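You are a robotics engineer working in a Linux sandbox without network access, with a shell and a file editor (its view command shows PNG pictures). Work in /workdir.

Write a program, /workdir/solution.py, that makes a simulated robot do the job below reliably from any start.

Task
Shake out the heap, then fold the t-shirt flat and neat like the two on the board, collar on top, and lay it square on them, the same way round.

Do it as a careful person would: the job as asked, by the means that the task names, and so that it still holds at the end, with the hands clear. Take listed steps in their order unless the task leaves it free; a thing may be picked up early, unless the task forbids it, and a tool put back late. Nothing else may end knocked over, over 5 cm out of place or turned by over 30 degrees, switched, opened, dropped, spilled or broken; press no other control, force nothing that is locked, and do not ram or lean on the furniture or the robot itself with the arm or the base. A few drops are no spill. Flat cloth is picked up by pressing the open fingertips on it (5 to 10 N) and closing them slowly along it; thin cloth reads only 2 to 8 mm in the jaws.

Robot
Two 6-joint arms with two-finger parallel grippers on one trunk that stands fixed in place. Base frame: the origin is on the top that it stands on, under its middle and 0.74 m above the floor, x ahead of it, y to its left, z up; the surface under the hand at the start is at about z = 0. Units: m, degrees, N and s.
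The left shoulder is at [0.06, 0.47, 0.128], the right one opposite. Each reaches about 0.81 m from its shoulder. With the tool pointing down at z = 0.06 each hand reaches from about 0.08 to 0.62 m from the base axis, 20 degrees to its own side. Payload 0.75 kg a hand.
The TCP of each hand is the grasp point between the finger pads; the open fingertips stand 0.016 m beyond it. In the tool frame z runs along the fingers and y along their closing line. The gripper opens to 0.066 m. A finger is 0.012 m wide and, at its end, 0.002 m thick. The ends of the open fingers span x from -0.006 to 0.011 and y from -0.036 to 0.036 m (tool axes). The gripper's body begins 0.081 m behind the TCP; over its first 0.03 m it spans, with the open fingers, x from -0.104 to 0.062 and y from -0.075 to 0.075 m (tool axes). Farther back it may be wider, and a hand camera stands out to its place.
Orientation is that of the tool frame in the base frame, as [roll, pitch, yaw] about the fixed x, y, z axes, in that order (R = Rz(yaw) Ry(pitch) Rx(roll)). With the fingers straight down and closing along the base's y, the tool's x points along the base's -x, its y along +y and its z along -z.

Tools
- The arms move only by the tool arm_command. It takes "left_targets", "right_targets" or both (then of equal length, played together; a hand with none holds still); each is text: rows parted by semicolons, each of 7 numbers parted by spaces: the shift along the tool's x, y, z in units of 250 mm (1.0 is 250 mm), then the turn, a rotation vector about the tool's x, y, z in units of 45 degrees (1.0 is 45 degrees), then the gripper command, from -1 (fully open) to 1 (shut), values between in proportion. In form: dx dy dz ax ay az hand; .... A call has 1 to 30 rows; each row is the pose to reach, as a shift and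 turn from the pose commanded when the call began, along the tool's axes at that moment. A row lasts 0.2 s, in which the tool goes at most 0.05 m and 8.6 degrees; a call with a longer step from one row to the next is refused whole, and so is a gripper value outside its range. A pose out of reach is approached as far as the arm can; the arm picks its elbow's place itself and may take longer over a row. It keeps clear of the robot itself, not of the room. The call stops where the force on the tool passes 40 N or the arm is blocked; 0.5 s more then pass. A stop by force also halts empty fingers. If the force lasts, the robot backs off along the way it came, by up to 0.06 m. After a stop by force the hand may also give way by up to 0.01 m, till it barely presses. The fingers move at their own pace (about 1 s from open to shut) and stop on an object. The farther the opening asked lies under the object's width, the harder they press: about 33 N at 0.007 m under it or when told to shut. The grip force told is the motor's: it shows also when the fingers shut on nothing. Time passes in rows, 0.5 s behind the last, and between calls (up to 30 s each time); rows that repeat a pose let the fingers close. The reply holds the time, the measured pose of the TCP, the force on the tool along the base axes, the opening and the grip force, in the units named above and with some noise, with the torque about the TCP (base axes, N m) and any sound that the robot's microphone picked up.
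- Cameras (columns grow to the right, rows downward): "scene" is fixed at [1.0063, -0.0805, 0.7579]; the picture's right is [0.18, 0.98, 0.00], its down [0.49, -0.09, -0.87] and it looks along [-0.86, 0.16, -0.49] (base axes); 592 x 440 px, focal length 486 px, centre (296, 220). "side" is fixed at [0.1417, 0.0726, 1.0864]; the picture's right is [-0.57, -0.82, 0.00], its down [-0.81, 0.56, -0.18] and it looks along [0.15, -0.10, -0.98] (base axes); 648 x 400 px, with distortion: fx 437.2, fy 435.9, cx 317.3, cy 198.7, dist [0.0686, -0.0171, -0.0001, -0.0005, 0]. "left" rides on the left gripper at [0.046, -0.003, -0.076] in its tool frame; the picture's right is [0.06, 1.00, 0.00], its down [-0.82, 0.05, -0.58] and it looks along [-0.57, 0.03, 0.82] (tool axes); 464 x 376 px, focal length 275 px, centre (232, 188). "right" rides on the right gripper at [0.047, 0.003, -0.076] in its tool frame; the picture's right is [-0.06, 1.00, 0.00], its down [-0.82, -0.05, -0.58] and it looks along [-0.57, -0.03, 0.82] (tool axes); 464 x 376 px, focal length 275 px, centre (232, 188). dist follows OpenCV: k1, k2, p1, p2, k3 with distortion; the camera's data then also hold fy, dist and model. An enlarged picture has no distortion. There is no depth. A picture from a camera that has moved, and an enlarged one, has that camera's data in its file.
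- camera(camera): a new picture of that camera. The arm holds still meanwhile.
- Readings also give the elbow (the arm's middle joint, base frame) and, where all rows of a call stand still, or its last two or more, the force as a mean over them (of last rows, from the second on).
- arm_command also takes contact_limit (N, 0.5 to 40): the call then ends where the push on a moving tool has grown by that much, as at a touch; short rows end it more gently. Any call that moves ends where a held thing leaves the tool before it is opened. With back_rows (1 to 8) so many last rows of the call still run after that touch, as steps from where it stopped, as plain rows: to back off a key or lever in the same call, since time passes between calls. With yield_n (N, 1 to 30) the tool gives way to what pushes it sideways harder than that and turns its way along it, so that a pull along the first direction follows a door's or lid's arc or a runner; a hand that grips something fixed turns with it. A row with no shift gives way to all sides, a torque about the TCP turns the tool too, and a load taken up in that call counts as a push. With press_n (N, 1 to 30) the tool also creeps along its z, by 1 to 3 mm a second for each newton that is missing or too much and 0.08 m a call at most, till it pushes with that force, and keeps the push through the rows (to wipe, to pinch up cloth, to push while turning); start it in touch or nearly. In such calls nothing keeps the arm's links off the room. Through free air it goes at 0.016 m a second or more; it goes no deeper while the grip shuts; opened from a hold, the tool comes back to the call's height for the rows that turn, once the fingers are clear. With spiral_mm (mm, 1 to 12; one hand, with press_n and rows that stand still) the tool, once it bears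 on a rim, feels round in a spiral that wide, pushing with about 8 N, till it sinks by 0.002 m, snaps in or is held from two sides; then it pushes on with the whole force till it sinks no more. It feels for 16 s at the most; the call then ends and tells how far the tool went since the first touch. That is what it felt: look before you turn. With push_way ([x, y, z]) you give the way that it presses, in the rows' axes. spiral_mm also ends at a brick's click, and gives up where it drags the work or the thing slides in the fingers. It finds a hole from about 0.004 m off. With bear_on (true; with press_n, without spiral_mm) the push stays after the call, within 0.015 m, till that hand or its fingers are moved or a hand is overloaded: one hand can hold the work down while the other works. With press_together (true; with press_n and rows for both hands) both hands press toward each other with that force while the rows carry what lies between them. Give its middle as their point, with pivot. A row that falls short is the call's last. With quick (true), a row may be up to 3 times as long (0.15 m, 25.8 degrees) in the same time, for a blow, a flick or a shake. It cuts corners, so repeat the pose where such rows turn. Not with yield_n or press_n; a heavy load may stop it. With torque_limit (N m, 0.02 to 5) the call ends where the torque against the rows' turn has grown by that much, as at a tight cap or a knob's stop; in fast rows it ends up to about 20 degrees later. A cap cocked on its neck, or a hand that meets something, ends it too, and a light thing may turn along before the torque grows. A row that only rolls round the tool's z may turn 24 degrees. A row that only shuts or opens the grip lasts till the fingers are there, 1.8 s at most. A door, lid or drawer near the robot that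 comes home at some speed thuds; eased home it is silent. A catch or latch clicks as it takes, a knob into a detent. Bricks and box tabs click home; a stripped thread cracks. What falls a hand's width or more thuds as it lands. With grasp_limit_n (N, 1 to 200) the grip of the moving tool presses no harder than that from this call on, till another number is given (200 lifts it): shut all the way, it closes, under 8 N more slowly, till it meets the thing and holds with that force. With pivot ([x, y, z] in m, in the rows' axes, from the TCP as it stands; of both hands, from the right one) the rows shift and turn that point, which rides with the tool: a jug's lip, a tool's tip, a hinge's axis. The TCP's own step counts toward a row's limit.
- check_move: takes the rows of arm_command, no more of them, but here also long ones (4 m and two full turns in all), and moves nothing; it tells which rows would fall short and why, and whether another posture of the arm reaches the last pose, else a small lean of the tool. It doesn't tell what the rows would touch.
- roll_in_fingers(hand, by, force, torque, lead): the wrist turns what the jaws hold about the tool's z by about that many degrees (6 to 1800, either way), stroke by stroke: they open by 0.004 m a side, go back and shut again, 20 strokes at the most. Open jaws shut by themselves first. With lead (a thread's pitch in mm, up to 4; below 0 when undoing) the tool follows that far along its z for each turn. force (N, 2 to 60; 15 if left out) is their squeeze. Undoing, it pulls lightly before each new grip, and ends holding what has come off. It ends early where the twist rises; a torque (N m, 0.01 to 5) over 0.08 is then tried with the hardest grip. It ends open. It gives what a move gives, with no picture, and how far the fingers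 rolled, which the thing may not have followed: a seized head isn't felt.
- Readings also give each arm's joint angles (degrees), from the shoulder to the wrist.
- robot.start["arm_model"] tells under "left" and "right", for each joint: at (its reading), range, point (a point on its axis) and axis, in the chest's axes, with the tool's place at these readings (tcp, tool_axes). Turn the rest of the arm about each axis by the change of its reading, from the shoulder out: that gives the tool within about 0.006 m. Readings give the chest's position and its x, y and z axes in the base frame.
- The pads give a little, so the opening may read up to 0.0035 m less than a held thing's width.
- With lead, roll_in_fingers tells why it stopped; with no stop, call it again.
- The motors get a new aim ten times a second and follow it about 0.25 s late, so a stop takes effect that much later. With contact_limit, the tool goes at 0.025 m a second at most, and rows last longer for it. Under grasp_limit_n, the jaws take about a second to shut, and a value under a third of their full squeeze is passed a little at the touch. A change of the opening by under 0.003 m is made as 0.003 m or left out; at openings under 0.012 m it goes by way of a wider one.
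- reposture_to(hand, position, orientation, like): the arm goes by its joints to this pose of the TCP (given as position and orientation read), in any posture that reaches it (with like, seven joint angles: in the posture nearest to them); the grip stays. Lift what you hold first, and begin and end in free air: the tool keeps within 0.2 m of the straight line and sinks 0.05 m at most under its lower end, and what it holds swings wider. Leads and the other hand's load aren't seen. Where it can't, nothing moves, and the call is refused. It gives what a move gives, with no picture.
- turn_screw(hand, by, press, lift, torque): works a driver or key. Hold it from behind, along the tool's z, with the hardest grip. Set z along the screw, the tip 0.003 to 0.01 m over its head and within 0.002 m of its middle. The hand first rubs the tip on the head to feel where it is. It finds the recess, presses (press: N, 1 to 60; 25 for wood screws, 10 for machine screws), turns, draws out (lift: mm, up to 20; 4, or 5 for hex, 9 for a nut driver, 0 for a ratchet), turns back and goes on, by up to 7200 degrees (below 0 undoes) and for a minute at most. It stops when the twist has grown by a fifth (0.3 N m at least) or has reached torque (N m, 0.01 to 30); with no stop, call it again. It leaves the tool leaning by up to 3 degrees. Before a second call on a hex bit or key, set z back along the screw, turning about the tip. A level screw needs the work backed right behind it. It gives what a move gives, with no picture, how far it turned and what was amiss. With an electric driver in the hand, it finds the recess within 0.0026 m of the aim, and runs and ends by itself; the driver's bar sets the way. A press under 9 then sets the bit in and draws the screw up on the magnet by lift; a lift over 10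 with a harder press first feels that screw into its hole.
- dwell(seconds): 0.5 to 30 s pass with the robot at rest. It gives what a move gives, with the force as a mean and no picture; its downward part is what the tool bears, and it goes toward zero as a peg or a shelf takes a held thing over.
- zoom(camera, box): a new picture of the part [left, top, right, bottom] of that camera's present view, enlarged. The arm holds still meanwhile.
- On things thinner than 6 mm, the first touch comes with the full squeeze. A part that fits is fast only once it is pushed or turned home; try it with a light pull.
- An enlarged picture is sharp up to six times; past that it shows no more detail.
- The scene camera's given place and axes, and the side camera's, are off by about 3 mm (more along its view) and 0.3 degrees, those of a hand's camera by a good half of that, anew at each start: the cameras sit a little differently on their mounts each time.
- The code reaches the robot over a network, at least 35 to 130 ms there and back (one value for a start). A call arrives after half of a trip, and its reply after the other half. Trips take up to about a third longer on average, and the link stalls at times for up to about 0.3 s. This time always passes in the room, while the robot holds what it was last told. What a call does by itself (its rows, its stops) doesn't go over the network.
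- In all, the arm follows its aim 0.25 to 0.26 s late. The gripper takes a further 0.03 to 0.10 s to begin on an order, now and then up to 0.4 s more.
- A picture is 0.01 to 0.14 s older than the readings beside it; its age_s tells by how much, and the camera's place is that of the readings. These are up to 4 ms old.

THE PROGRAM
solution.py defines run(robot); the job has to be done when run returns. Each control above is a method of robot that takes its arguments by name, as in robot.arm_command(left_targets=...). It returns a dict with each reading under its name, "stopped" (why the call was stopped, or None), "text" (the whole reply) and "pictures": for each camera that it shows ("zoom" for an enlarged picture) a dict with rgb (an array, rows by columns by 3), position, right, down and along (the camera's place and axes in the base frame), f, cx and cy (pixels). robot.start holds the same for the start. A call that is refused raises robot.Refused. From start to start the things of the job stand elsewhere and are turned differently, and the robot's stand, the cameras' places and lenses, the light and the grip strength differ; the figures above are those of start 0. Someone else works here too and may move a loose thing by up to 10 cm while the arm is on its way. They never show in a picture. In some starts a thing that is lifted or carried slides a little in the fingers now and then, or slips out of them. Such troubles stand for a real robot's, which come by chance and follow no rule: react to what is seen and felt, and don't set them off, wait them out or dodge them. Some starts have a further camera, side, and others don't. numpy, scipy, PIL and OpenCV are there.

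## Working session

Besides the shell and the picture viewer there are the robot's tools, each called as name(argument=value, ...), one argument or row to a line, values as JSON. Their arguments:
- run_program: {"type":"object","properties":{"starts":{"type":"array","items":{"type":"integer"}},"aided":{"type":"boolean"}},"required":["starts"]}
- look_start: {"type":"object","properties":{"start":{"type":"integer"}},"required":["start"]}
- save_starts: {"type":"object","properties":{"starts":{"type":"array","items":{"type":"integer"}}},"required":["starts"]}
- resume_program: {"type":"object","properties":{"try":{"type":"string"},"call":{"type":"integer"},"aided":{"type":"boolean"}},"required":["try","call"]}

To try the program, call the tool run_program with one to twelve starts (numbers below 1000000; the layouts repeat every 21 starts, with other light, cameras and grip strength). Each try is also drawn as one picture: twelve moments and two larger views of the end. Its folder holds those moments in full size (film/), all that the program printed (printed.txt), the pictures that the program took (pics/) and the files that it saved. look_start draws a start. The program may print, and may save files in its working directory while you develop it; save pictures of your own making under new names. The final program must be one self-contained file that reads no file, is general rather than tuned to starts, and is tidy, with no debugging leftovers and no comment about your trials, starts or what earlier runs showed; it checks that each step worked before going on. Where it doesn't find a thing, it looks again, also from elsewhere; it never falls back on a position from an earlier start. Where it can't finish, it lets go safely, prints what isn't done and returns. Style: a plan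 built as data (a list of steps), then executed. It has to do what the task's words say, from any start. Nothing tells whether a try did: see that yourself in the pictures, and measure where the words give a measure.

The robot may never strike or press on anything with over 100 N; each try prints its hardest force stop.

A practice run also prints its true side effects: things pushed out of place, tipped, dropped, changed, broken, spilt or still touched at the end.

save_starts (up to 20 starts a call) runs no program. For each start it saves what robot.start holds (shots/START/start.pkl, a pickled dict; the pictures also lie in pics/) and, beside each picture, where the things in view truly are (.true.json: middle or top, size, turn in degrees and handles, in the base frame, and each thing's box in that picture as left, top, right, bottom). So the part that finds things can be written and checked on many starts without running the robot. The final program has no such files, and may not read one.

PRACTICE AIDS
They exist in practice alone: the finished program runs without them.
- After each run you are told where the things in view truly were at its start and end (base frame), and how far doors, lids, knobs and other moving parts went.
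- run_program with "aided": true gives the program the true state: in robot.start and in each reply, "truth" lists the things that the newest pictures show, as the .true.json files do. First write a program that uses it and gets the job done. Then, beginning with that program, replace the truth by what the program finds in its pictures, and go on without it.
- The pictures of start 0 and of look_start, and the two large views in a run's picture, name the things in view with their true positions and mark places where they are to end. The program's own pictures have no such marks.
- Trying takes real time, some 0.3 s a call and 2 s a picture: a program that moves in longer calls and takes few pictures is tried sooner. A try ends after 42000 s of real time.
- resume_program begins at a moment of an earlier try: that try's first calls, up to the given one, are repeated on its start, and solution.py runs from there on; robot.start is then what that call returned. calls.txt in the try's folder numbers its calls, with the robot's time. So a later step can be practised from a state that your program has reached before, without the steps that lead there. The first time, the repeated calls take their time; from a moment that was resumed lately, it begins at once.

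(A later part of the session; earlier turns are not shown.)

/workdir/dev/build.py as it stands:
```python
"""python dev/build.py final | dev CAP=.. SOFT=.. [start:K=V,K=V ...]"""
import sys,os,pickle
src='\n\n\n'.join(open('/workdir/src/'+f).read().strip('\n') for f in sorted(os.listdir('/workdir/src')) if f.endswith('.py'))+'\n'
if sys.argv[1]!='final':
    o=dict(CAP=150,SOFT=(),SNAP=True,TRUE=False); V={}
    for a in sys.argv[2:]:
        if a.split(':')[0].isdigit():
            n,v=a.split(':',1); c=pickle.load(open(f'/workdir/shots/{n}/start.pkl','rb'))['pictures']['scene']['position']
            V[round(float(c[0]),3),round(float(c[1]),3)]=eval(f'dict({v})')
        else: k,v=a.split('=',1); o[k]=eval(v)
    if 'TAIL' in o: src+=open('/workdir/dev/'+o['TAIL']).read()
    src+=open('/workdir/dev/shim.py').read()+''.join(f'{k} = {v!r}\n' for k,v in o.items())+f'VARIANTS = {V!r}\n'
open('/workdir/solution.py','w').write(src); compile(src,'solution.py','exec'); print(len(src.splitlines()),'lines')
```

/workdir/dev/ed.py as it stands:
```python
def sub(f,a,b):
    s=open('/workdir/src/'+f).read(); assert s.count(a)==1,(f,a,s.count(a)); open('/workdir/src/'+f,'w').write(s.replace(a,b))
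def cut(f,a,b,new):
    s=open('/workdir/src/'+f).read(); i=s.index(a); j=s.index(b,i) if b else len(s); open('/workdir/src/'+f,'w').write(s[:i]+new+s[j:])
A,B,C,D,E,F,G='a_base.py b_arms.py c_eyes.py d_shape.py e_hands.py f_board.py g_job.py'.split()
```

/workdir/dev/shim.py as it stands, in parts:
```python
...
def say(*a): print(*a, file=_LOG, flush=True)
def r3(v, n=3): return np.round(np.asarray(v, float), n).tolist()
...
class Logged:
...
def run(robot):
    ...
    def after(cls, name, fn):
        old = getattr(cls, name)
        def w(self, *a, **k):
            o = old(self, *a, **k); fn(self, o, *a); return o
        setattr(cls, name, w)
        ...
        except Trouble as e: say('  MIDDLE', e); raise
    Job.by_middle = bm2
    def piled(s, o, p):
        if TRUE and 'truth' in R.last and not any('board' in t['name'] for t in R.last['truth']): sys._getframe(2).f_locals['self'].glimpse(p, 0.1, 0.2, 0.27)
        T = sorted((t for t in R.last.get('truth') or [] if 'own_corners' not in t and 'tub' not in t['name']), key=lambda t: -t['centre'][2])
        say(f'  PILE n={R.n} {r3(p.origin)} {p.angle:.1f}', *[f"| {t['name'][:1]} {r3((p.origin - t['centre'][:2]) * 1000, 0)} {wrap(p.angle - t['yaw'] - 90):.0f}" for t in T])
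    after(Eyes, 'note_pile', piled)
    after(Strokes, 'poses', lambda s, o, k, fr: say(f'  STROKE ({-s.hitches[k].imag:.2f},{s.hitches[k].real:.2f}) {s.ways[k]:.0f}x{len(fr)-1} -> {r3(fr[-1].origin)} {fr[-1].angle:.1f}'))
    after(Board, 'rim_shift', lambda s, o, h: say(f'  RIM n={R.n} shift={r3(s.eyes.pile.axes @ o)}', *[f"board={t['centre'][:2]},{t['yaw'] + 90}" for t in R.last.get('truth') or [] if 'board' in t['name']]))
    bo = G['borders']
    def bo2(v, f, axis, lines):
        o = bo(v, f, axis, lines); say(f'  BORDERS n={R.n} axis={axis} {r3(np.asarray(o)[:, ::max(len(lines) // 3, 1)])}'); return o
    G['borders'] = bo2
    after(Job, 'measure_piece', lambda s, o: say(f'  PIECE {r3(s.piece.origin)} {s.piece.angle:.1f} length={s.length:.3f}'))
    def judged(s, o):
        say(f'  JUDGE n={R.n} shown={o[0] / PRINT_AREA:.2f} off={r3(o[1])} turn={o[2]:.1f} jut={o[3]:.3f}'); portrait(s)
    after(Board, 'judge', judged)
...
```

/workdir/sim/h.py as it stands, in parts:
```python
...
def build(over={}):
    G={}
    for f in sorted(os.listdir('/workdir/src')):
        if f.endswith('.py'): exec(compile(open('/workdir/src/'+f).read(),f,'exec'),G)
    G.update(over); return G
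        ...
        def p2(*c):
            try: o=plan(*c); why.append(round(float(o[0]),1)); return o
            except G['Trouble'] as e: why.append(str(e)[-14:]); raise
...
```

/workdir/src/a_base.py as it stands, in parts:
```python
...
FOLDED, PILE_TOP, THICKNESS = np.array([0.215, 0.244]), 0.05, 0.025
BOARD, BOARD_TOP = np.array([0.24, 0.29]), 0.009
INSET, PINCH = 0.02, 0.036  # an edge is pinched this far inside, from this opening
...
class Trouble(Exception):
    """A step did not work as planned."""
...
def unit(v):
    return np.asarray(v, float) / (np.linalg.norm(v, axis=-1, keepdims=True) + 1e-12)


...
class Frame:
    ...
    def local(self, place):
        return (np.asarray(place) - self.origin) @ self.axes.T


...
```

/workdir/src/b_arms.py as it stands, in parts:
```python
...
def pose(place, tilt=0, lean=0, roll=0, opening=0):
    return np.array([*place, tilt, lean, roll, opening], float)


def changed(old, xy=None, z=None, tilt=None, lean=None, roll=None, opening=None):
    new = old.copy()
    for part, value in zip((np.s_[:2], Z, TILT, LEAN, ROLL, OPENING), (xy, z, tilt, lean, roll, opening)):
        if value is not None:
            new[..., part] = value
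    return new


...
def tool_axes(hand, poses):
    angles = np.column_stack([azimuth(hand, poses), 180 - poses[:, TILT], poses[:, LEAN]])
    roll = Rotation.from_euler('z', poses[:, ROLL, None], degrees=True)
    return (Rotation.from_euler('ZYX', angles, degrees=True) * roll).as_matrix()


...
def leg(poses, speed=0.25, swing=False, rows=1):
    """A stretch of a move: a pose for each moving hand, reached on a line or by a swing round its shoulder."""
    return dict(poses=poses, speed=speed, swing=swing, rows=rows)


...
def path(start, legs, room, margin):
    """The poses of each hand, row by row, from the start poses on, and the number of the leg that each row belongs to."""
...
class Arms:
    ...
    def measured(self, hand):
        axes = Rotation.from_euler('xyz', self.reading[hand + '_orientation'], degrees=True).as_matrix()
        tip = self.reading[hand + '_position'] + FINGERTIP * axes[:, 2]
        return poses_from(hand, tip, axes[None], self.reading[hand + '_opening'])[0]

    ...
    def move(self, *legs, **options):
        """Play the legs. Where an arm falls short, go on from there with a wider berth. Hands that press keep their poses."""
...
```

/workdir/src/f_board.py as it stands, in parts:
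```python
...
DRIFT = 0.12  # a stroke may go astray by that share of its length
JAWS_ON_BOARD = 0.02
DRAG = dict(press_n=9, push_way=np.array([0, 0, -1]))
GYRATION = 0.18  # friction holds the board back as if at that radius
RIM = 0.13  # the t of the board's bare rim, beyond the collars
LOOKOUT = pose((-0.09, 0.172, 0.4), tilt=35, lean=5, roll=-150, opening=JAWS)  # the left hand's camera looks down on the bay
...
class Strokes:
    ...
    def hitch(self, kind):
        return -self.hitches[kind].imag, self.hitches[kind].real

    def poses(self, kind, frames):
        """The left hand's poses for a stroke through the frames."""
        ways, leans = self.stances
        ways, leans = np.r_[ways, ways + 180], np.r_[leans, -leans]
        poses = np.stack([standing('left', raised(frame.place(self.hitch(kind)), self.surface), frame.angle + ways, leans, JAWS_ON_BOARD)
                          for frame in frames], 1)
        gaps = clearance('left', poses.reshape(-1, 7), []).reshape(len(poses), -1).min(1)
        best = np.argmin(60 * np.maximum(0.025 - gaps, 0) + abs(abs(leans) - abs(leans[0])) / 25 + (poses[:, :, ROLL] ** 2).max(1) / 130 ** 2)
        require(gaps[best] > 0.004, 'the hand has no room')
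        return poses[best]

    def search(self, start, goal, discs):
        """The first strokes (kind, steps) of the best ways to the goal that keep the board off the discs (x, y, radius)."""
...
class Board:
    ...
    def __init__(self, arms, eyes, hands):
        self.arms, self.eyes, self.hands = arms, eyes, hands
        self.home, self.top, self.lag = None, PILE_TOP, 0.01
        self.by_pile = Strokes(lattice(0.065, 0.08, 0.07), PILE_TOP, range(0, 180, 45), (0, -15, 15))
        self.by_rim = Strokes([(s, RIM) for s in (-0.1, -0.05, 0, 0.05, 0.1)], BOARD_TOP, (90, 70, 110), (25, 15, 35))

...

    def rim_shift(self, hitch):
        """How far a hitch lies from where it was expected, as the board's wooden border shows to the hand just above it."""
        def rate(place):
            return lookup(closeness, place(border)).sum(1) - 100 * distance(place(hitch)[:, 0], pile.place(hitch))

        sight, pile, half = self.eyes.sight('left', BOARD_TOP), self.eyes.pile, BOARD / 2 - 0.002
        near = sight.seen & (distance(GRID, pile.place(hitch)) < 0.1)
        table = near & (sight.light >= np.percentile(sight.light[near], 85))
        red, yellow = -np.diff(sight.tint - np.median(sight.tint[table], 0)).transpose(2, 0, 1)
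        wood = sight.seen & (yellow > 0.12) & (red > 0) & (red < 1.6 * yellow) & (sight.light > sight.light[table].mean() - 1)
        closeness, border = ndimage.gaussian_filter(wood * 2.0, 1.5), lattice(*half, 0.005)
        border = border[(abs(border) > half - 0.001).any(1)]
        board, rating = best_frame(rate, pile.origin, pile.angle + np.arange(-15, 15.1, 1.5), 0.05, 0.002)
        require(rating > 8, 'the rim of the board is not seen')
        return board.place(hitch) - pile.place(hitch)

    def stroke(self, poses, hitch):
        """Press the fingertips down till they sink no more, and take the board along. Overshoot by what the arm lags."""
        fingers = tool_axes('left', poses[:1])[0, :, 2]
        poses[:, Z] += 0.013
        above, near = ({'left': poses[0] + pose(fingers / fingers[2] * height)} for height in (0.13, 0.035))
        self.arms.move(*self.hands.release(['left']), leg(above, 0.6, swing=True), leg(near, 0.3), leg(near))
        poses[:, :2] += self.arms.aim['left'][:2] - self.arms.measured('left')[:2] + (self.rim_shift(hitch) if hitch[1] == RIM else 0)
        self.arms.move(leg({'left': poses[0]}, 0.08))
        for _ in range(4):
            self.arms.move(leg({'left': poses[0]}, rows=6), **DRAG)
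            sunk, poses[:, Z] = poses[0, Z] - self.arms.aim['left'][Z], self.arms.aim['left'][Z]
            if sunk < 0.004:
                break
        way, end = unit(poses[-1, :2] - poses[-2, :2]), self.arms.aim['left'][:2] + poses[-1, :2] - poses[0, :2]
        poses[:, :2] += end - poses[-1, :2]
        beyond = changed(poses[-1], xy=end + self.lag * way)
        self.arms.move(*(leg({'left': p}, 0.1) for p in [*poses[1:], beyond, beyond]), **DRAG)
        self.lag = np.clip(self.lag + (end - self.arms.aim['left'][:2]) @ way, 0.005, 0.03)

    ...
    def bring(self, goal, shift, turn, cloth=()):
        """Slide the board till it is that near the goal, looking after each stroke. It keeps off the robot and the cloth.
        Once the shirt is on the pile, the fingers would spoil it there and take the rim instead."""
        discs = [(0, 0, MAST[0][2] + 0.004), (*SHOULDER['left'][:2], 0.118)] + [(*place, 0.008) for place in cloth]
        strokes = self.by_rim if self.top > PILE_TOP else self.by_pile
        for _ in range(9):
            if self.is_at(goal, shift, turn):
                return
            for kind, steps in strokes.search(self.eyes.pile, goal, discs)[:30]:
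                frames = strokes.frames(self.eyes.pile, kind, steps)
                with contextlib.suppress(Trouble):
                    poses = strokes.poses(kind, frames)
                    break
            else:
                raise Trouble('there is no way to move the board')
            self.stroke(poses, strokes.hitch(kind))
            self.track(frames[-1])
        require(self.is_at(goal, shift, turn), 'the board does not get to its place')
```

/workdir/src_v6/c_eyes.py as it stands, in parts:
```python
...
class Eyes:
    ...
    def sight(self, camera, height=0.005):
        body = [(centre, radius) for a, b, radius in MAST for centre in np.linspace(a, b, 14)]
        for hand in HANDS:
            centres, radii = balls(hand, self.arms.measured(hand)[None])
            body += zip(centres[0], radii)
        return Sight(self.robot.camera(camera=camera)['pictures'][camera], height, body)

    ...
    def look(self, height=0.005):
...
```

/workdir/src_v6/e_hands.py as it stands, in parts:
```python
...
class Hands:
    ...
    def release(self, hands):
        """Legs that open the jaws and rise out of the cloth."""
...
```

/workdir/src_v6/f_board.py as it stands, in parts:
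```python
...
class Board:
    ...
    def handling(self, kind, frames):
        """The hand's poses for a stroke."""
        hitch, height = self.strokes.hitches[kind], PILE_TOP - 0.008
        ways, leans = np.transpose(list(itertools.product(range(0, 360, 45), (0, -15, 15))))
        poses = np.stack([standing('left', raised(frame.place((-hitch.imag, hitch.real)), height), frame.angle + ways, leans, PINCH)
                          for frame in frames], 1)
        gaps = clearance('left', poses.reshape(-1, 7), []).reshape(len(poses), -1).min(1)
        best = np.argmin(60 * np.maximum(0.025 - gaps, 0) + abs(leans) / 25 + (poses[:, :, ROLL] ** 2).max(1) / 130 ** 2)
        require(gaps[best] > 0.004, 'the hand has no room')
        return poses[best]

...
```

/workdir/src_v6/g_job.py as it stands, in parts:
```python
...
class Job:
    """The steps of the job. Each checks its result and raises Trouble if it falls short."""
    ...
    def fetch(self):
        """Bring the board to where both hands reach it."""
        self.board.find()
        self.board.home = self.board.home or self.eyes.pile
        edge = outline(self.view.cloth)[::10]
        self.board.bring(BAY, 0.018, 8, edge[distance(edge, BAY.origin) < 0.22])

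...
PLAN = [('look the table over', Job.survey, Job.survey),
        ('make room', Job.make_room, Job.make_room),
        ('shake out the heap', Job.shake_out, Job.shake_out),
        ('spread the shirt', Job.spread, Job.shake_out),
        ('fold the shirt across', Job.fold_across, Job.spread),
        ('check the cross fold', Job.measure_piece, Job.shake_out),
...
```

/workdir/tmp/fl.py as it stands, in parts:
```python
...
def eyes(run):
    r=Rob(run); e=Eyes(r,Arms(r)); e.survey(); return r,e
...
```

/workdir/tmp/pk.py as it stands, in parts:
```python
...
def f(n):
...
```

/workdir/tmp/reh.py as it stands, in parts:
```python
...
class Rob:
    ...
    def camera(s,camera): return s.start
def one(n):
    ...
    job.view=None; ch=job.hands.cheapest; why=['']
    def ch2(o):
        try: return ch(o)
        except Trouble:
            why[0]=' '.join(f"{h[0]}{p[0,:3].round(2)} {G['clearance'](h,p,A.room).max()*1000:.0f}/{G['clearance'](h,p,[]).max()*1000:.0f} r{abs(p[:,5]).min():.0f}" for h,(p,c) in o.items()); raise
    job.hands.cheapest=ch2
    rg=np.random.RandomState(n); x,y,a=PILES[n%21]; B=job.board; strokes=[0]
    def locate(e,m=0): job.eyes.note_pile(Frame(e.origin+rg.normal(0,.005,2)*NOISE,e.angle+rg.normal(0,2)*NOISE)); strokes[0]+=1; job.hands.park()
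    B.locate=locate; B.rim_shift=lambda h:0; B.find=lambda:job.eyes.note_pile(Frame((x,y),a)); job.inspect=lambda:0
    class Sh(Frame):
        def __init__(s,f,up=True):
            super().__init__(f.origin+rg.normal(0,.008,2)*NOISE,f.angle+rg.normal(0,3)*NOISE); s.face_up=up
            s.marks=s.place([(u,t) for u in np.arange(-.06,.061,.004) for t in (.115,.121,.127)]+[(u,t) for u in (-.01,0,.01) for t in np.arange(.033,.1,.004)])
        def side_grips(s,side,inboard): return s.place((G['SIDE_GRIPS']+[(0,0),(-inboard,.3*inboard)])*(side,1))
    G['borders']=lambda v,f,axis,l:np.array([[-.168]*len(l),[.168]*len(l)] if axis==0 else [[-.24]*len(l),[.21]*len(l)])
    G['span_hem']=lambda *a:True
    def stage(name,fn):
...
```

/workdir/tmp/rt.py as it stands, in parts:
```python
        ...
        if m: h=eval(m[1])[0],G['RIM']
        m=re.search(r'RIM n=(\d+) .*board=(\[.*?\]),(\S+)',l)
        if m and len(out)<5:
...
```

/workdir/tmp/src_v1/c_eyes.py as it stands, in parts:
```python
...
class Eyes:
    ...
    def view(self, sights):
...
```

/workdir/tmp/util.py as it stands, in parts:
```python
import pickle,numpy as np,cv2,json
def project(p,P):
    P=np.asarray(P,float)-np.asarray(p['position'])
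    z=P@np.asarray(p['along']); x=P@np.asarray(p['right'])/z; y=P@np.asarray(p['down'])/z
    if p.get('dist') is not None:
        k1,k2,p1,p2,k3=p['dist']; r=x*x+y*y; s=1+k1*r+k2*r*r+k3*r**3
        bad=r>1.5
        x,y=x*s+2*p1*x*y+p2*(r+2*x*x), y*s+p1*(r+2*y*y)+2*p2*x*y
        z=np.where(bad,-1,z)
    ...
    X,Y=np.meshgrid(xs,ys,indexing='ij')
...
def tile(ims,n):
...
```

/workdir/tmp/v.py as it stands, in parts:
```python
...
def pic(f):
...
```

```bash
cd /workdir/tmp; cat > rt2.py <<'E'
"""rt2.py RUN lanes: per stroke: t of the fingertip on the board, as the hover picture predicts it | as the picture at contact shows it | by the readings; and the result"""
from res import *
sys.path[:0]=['/workdir/sim']
from h import build
G=build(); bf=G['best_frame']; last=[0]; F=G['Frame']
def bf2(*a): last[0]=bf(*a); return last[0]
G['best_frame']=bf2
def seen(d,n,P,h):
    p=pic(f'{d}/my{n:03d}_left.png'); B=G['Board'].__new__(G['Board']); B.eyes=type('E',(),dict(pile=P,sight=lambda s,c,z:G['Sight'](p,z,[])))()
    try: B.rim_shift(h); return last[0][0]
    except G['Trouble']: return F((9,9),0)
for s in sys.argv[2:]:
    d=f'/workdir/runs/{sys.argv[1]}_start{s}'; out=[]; AT=[]; H=None
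    for l in open(d+'/log.txt').read().splitlines():
        m=re.match(r'\[(\d+) ',l)
        if m: n=int(m[1])
        if 'STOP=' in l: out.append('STOP')
        m=re.search(r'PILE n=\d+ (\[.*?\]) (\S+)',l)
        if m:
            if H and len(AT)>1 and len(out)<int(os.environ.get('N',5)):
                n1,p,T=AT[-2]; _,p2,T2=AT[-1]; t=lambda f,q:int(f.local(q[:2])[1]*1000)
                out.append(f"{way}:{t(H,p)}|{t(seen(d,n1,P,h),p)}|{t(T,p)}z{p[2]*1000:.0f} slid {np.linalg.norm(T2.local(p2[:2])-T.local(p[:2]))*1000:.0f};")
            P=F(eval(m[1]),float(m[2])); AT=[]; H=None
        m=re.match(r'  STROKE (\(.*?\)) (\d+)',l)
        if m: h=eval(m[1])[0],G['RIM']; way=m[2]; AT=[]
        if 'RIM n' in l: H=seen(d,n,P,h)
        m=re.match(r'  AT (\[.*?\]).* s=(\[.*?\]),(\S+)',l)
        if m: AT.append((n,np.array(eval(m[1])),F(eval(m[2]),float(m[3]))))
    print(s,*out[:12])
E
python rt2.py 020 0 2 4 5 8 13 17 20
```

```text
0 165:128|138|146z8 slid 3; 165:129|139|147z7 slid 2; 15:141|-9154|153z3 slid 28; STOP 0:146|-9157|154z3 slid 44; STOP STOP STOP STOP
2 STOP 165:138|138|140z9 slid 4; 180:133|141|155z4 slid 5; 0:131|135|158z0 slid 182; STOP STOP STOP
4 STOP 165:146|145|144z11 slid 9; STOP STOP STOP STOP
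5 165:132|131|139z12 slid 1; 135:128|134|148z7 slid 5; 75:133|137|149z4 slid 94; 75:134|139|153z3 slid 104; STOP STOP STOP STOP STOP
8 135:133|137|139z7 slid 4; 180:131|133|142z8 slid 2; STOP STOP STOP STOP STOP
13 165:132|140|150z1 slid 4; STOP 105:126|132|148z5 slid 24;
17 165:131|132|137z10 slid 4; 135:141|143|145z9 slid 12; 105:148|151|144z7 slid 109; 90:152|155|143z7 slid 101; 90:156|157|144z9 slid 104; STOP STOP STOP STOP
20 165:128|137|144z7 slid 9; 150:135|142|142z8 slid 6; STOP STOP STOP STOP STOP
```

```bash
cd /workdir/tmp; cat > rv2.py <<'E'
"""rv2.py RUN lane:k ..: hover and last picture before the drag of the k-th rim stroke"""
from res import *
ims=[]
for a in sys.argv[2:]:
    s,k=a.split(':'); d=f'/workdir/runs/{sys.argv[1]}_start{s}'; b=[b for b in open(d+'/log.txt').read().split('  STROKE ') if 'RIM n' in b][int(k)]
    n0=int(re.search(r'RIM n=(\d+)',b)[1]); N=[int(x) for x in re.findall(r'\[(\d+) [^\n]*camera=left',b.split('PILE')[0])]
    for n in (n0,N[-2] if len(N)>2 else N[-1]):
        im=pic(f'{d}/my{n:03d}_left.png')['rgb'][20:200,110:350]; im=(255*(im/255.)**.7).astype('u1'); cv2.putText(im,f'{a} n{n}',(2,12),0,.45,(0,0,255),1); ims.append(im)
cv2.imwrite('o.png',tile(ims,6)[...,::-1])
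E
python rv2.py 020 2:1 2:2 2:3 5:0 5:2 13:0 17:0 17:2 8:1
```

```text
(no output)
```

View /workdir/tmp/o.png

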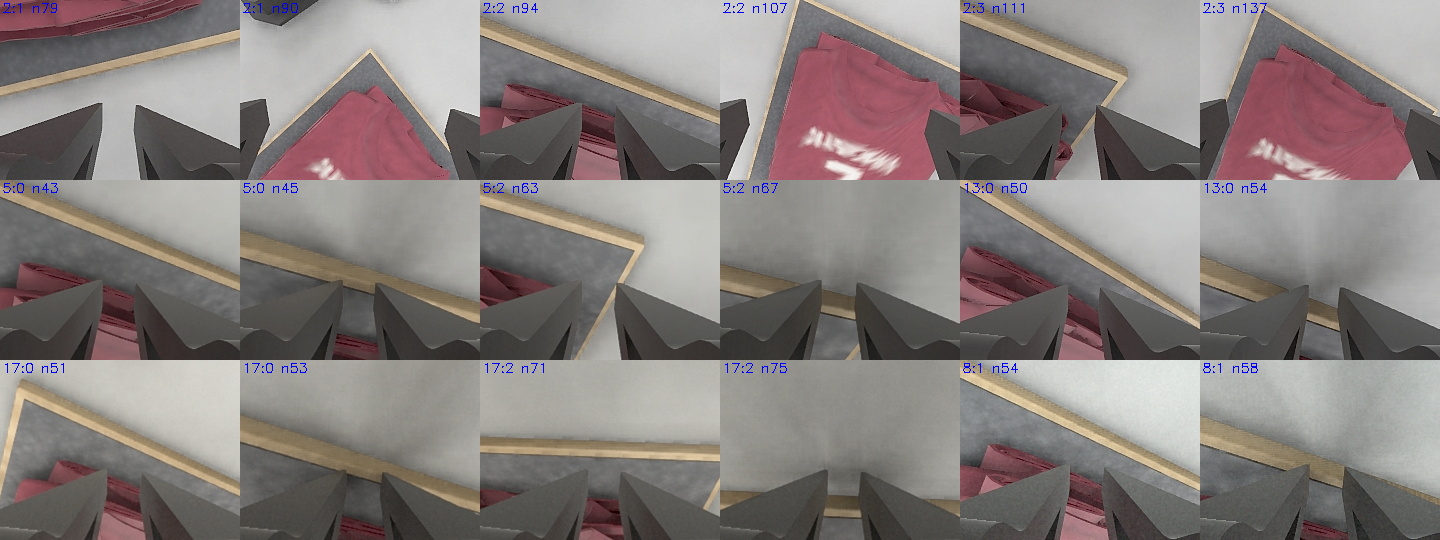

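```bash
cd /workdir; cat > /tmp/e3.py <<'E'
from ed import *
sub(F,"RIM = 0.13 ","RIM = 0.124 ")
sub(F,"leans, JAWS_ON_BOARD)","leans, PINCH)")
sub(F,"JAWS_ON_BOARD = 0.02\n","")
sub(F,"        ways, leans = np.r_[ways, ways + 180], np.r_[leans, -leans]\n","")
sub(F,"abs(abs(leans) - abs(leans[0])) / 25","abs(leans - leans[0]) / 20")
sub(F,"PILE_TOP, range(0, 180, 45)","PILE_TOP, range(0, 360, 45)")
sub(F,"(-0.1, -0.05, 0, 0.05, 0.1)], BOARD_TOP, (90, 70, 110), (25, 15, 35))","(-0.09, -0.045, 0, 0.045, 0.09)], BOARD_TOP, [-90], (-25, -18, -32))")
sub(F,'''    def rim_shift(self, hitch):
        """How far a hitch lies from where it was expected, as the board's wooden border shows to the hand just above it."""''',
'''    def rim_place(self, hitch, height):
        """Where a hitch lies, as the board's wooden border shows at that height to the hand just above it."""''')
sub(F,"self.eyes.sight('left', BOARD_TOP), self.eyes.pile","self.eyes.sight('left', height), self.eyes.pile")
sub(F,"        return board.place(hitch) - pile.place(hitch)\n","        return board.place(hitch)\n")
cut(F,"    def stroke(self, poses, hitch):","        way, end = unit(",'''    def press(self, spot):
        """Lower the fingertips onto a spot and press till they sink no more."""
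        self.arms.move(leg({'left': changed(spot, z=spot[Z] + 0.013)}, 0.08))
        for _ in range(4):
            before = self.arms.aim['left']
            self.arms.move(leg({'left': before}, rows=6), **DRAG)
            if before[Z] - self.arms.aim['left'][Z] < 0.004:
                break

    def hitch_on(self, spot, hitch):
        """Set the fingertips on a hitch. The rim is narrow: aim at it by eye, and see that they have come down on it."""
        fingers, outward = tool_axes('left', spot[None])[0, :, 2], self.eyes.pile.axes[1]
        above, near = ({'left': spot + pose(fingers / fingers[2] * height + (0, 0, 0.013))} for height in (0.13, 0.035))
        self.arms.move(*self.hands.release(['left']), leg(above, 0.6, swing=True), leg(near, 0.3), leg(near))
        place = self.rim_place(hitch, BOARD_TOP) if hitch[1] == RIM else spot[:2]
        spot = changed(spot, xy=place + self.arms.aim['left'][:2] - self.arms.measured('left')[:2])
        for _ in range(3):
            self.press(spot)
            tip = self.arms.measured('left')
            beyond = (tip[:2] - self.rim_place(hitch, tip[Z] - 0.005)) @ outward if hitch[1] == RIM else 0
            if beyond < 0.007:
                return
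            self.arms.move(leg({'left': changed(tip, z=spot[Z] + 0.03, opening=PINCH)}, 0.15))
            spot[:2] -= min(beyond, 0.012) * outward
        raise Trouble('the fingers do not come down on the rim')

    def stroke(self, poses):
        """Take the board along under the pressing fingertips. Overshoot by what the arm lags."""
        poses[:, :3] += self.arms.aim['left'][:3] - poses[0, :3]
''')
sub(F,'''        way, end = unit(poses[-1, :2] - poses[-2, :2]), self.arms.aim['left'][:2] + poses[-1, :2] - poses[0, :2]
        poses[:, :2] += end - poses[-1, :2]
''','''        way, end = unit(poses[-1, :2] - poses[-2, :2]), poses[-1, :2]
''')
sub(F,"            self.stroke(poses, strokes.hitch(kind))\n","            self.hitch_on(poses[0], strokes.hitch(kind))\n            self.stroke(poses)\n")
E
PYTHONPATH=dev python /tmp/e3.py; python - <<'E'
s=open('/workdir/dev/shim.py').read()
a=s.index("    after(Board, 'rim_shift'"); b=s.index("\n",a)
s=s[:a]+"""    after(Board, 'rim_place', lambda s, o, h, z: say(f'  RIM n={R.n} shift={r3(s.eyes.pile.axes @ (o - s.eyes.pile.place(h)))} tip={r3(s.eyes.pile.axes @ (s.arms.measured("left")[:2] - o))} z={s.arms.measured("left")[Z]:.3f}', *[f"{t['name'][:1]}={t['centre'][:2]},{t['yaw'] + 90}" for t in R.last.get('truth') or [] if 'board' in t['name'] or 'folded' in t['name']]))"""+s[b:]
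open('/workdir/dev/shim.py','w').write(s)
E
cat > dev/p20.py <<'E'


def p_fetch(job):
    job.look(); job.view.cloth[:] = False; job.view.cloth[5:9, 5:9] = True
    DRAG['press_n'] = FORCE
    if ALL_RIM: job.board.top = PILE_TOP + 0.0001
    if 'stroke' not in vars(job.board):
        stroke = job.board.stroke
        def stroke2(poses):
            stroke(poses)
            r = job.arms.robot.camera(camera='left')
            say('  AT', r3(job.arms.measured('left')), *[f"{t['name'][:1]}={t['centre'][:2]},{t['yaw'] + 90}" for t in r.get('truth') or [] if 'board' in t['name'] or 'folded' in t['name']])
        job.board.stroke = stroke2
    job.fetch()
    job.board.top = PILE_TOP + 0.0001
Job.p_fetch = p_fetch
PLAN[:] = [PLAN[0], ('fetch', p_fetch, p_fetch), PLAN[-1]]
SETBACKS, FORCE, ALL_RIM = 3, 9, True
E
sed -i "s/B.rim_shift=lambda h:0; /B.rim_place=lambda h,z:job.eyes.pile.place(h); /" tmp/reh.py; cd tmp;  MODE=board python reh.py | sed 's/\[stroke, move\][^x]*//; s/\[hitch_on, move\]//g' | cut -c1-150; cd ..; python dev/build.py dev CAP=20 "TAIL='p20.py'" 0:FORCE=6 8:FORCE=6 17:FORCE=6 1:ALL_RIM=False 15:ALL_RIM=False 16:ALL_RIM=False
```

```text
0 fetch 5 x3 | back -21l:x3 | [0.008 0.009] 0
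1 fetch 13 x4 | back -21l:x5 | [ 0.001 -0.007] 1
2 fetch 5 x4 | back -21l:x3 | [-0.005  0.006] -4
3 fetch 21 x3 | back -21l:x2 | [0.008 0.007] -2
4 fetch 21 x3 | back -21l:x3 | [ 0.003 -0.006] 6
5 fetch 13 x5 | back -21l:x2 | [-0.013  0.006] -6
6 fetch 1 x2 | back -21l:x2 | [-0.004  0.019] -0
7 fetch 21 x3 | back -21l:x3 | [-0.004  0.001] 0
8 fetch 9 x4 | back -21l:x4 | [-0.    -0.001] 0
9 fetch 21 x4 | back -21l:x3 | [-0.002  0.009] -1
10 fetch 5 x3 | back -21l:x2 | [-0.007  0.005] 4
11 fetch 21 x3 | back -21l:x2 | [0.006 0.001] -4
12 fetch 21 x3 | back -21l:x3 | [0.002 0.004] -2
13 fetch 17 x4 | back -21l:x3 | [ 0.001 -0.001] -8
14 fetch 17 x4 | back -21l:x3 | [-0.006 -0.005] -2
15 fetch 18 x4 | back -21l:x5 | [ 0.    -0.009] -3
16 fetch 21 x5 | back -21l:x5 | [-0.002  0.004] 0
17 fetch 19 x6 | back -21l:x3 | [0.003 0.002] -3
18 fetch 10 x5 | back -21l:x3 | [-0.006 -0.008] -2
19 fetch 21 x3 | back -21l:x3 | [-0.001  0.01 ] -3
20 fetch 8 x3 | back -21l:x2 | [0.019 0.001] -6
1654 lines
```

```bash
cd /workdir; ls; head -c 600 solution.py; grep -n "TAIL\|VARIANT" solution.py | head
```

```text
dev
hist
pics
runs
shots
sim
solution.py
src
src_v1
src_v3
src_v4
src_v5
src_v6
start0
tmp
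"""Shake out a heaped T-shirt, fold it and lay it on the pile of folded ones.

Lengths are in metres and angles in degrees, in the robot's base frame. A place on the shirt
is given as (s, t) from its middle: t runs toward the collar, s to the right of that, seen from above.
"""
import contextlib
import functools
import itertools

import cv2
import numpy as np
from scipy import ndimage, optimize
from scipy.spatial.transform import Rotation

# The robot.
HANDS = ('left', 'right')
SHOULDER = {'left': np.array([0.06, 0.47, 0.128]), 'right': np.array([0.06, -0.47, 0.128])}
UPPER_ARM, FOREARM, HAND,1552:    V = VARIANTS.get((round(float(c[0]), 3), round(float(c[1]), 3)), {}); G.update(V); say('variant', V); print('variant', V)
1653:TAIL = 'p20.py'
1654:VARIANTS = {(1.006, -0.081): {'FORCE': 6}, (1.003, 0.26): {'FORCE': 6}, (0.948, 0.249): {'FORCE': 6}, (1.005, -0.187): {'ALL_RIM': False}, (-0.129, -0.51): {'ALL_RIM': False}, (0.922, 0.231): {'ALL_RIM': False}}
```

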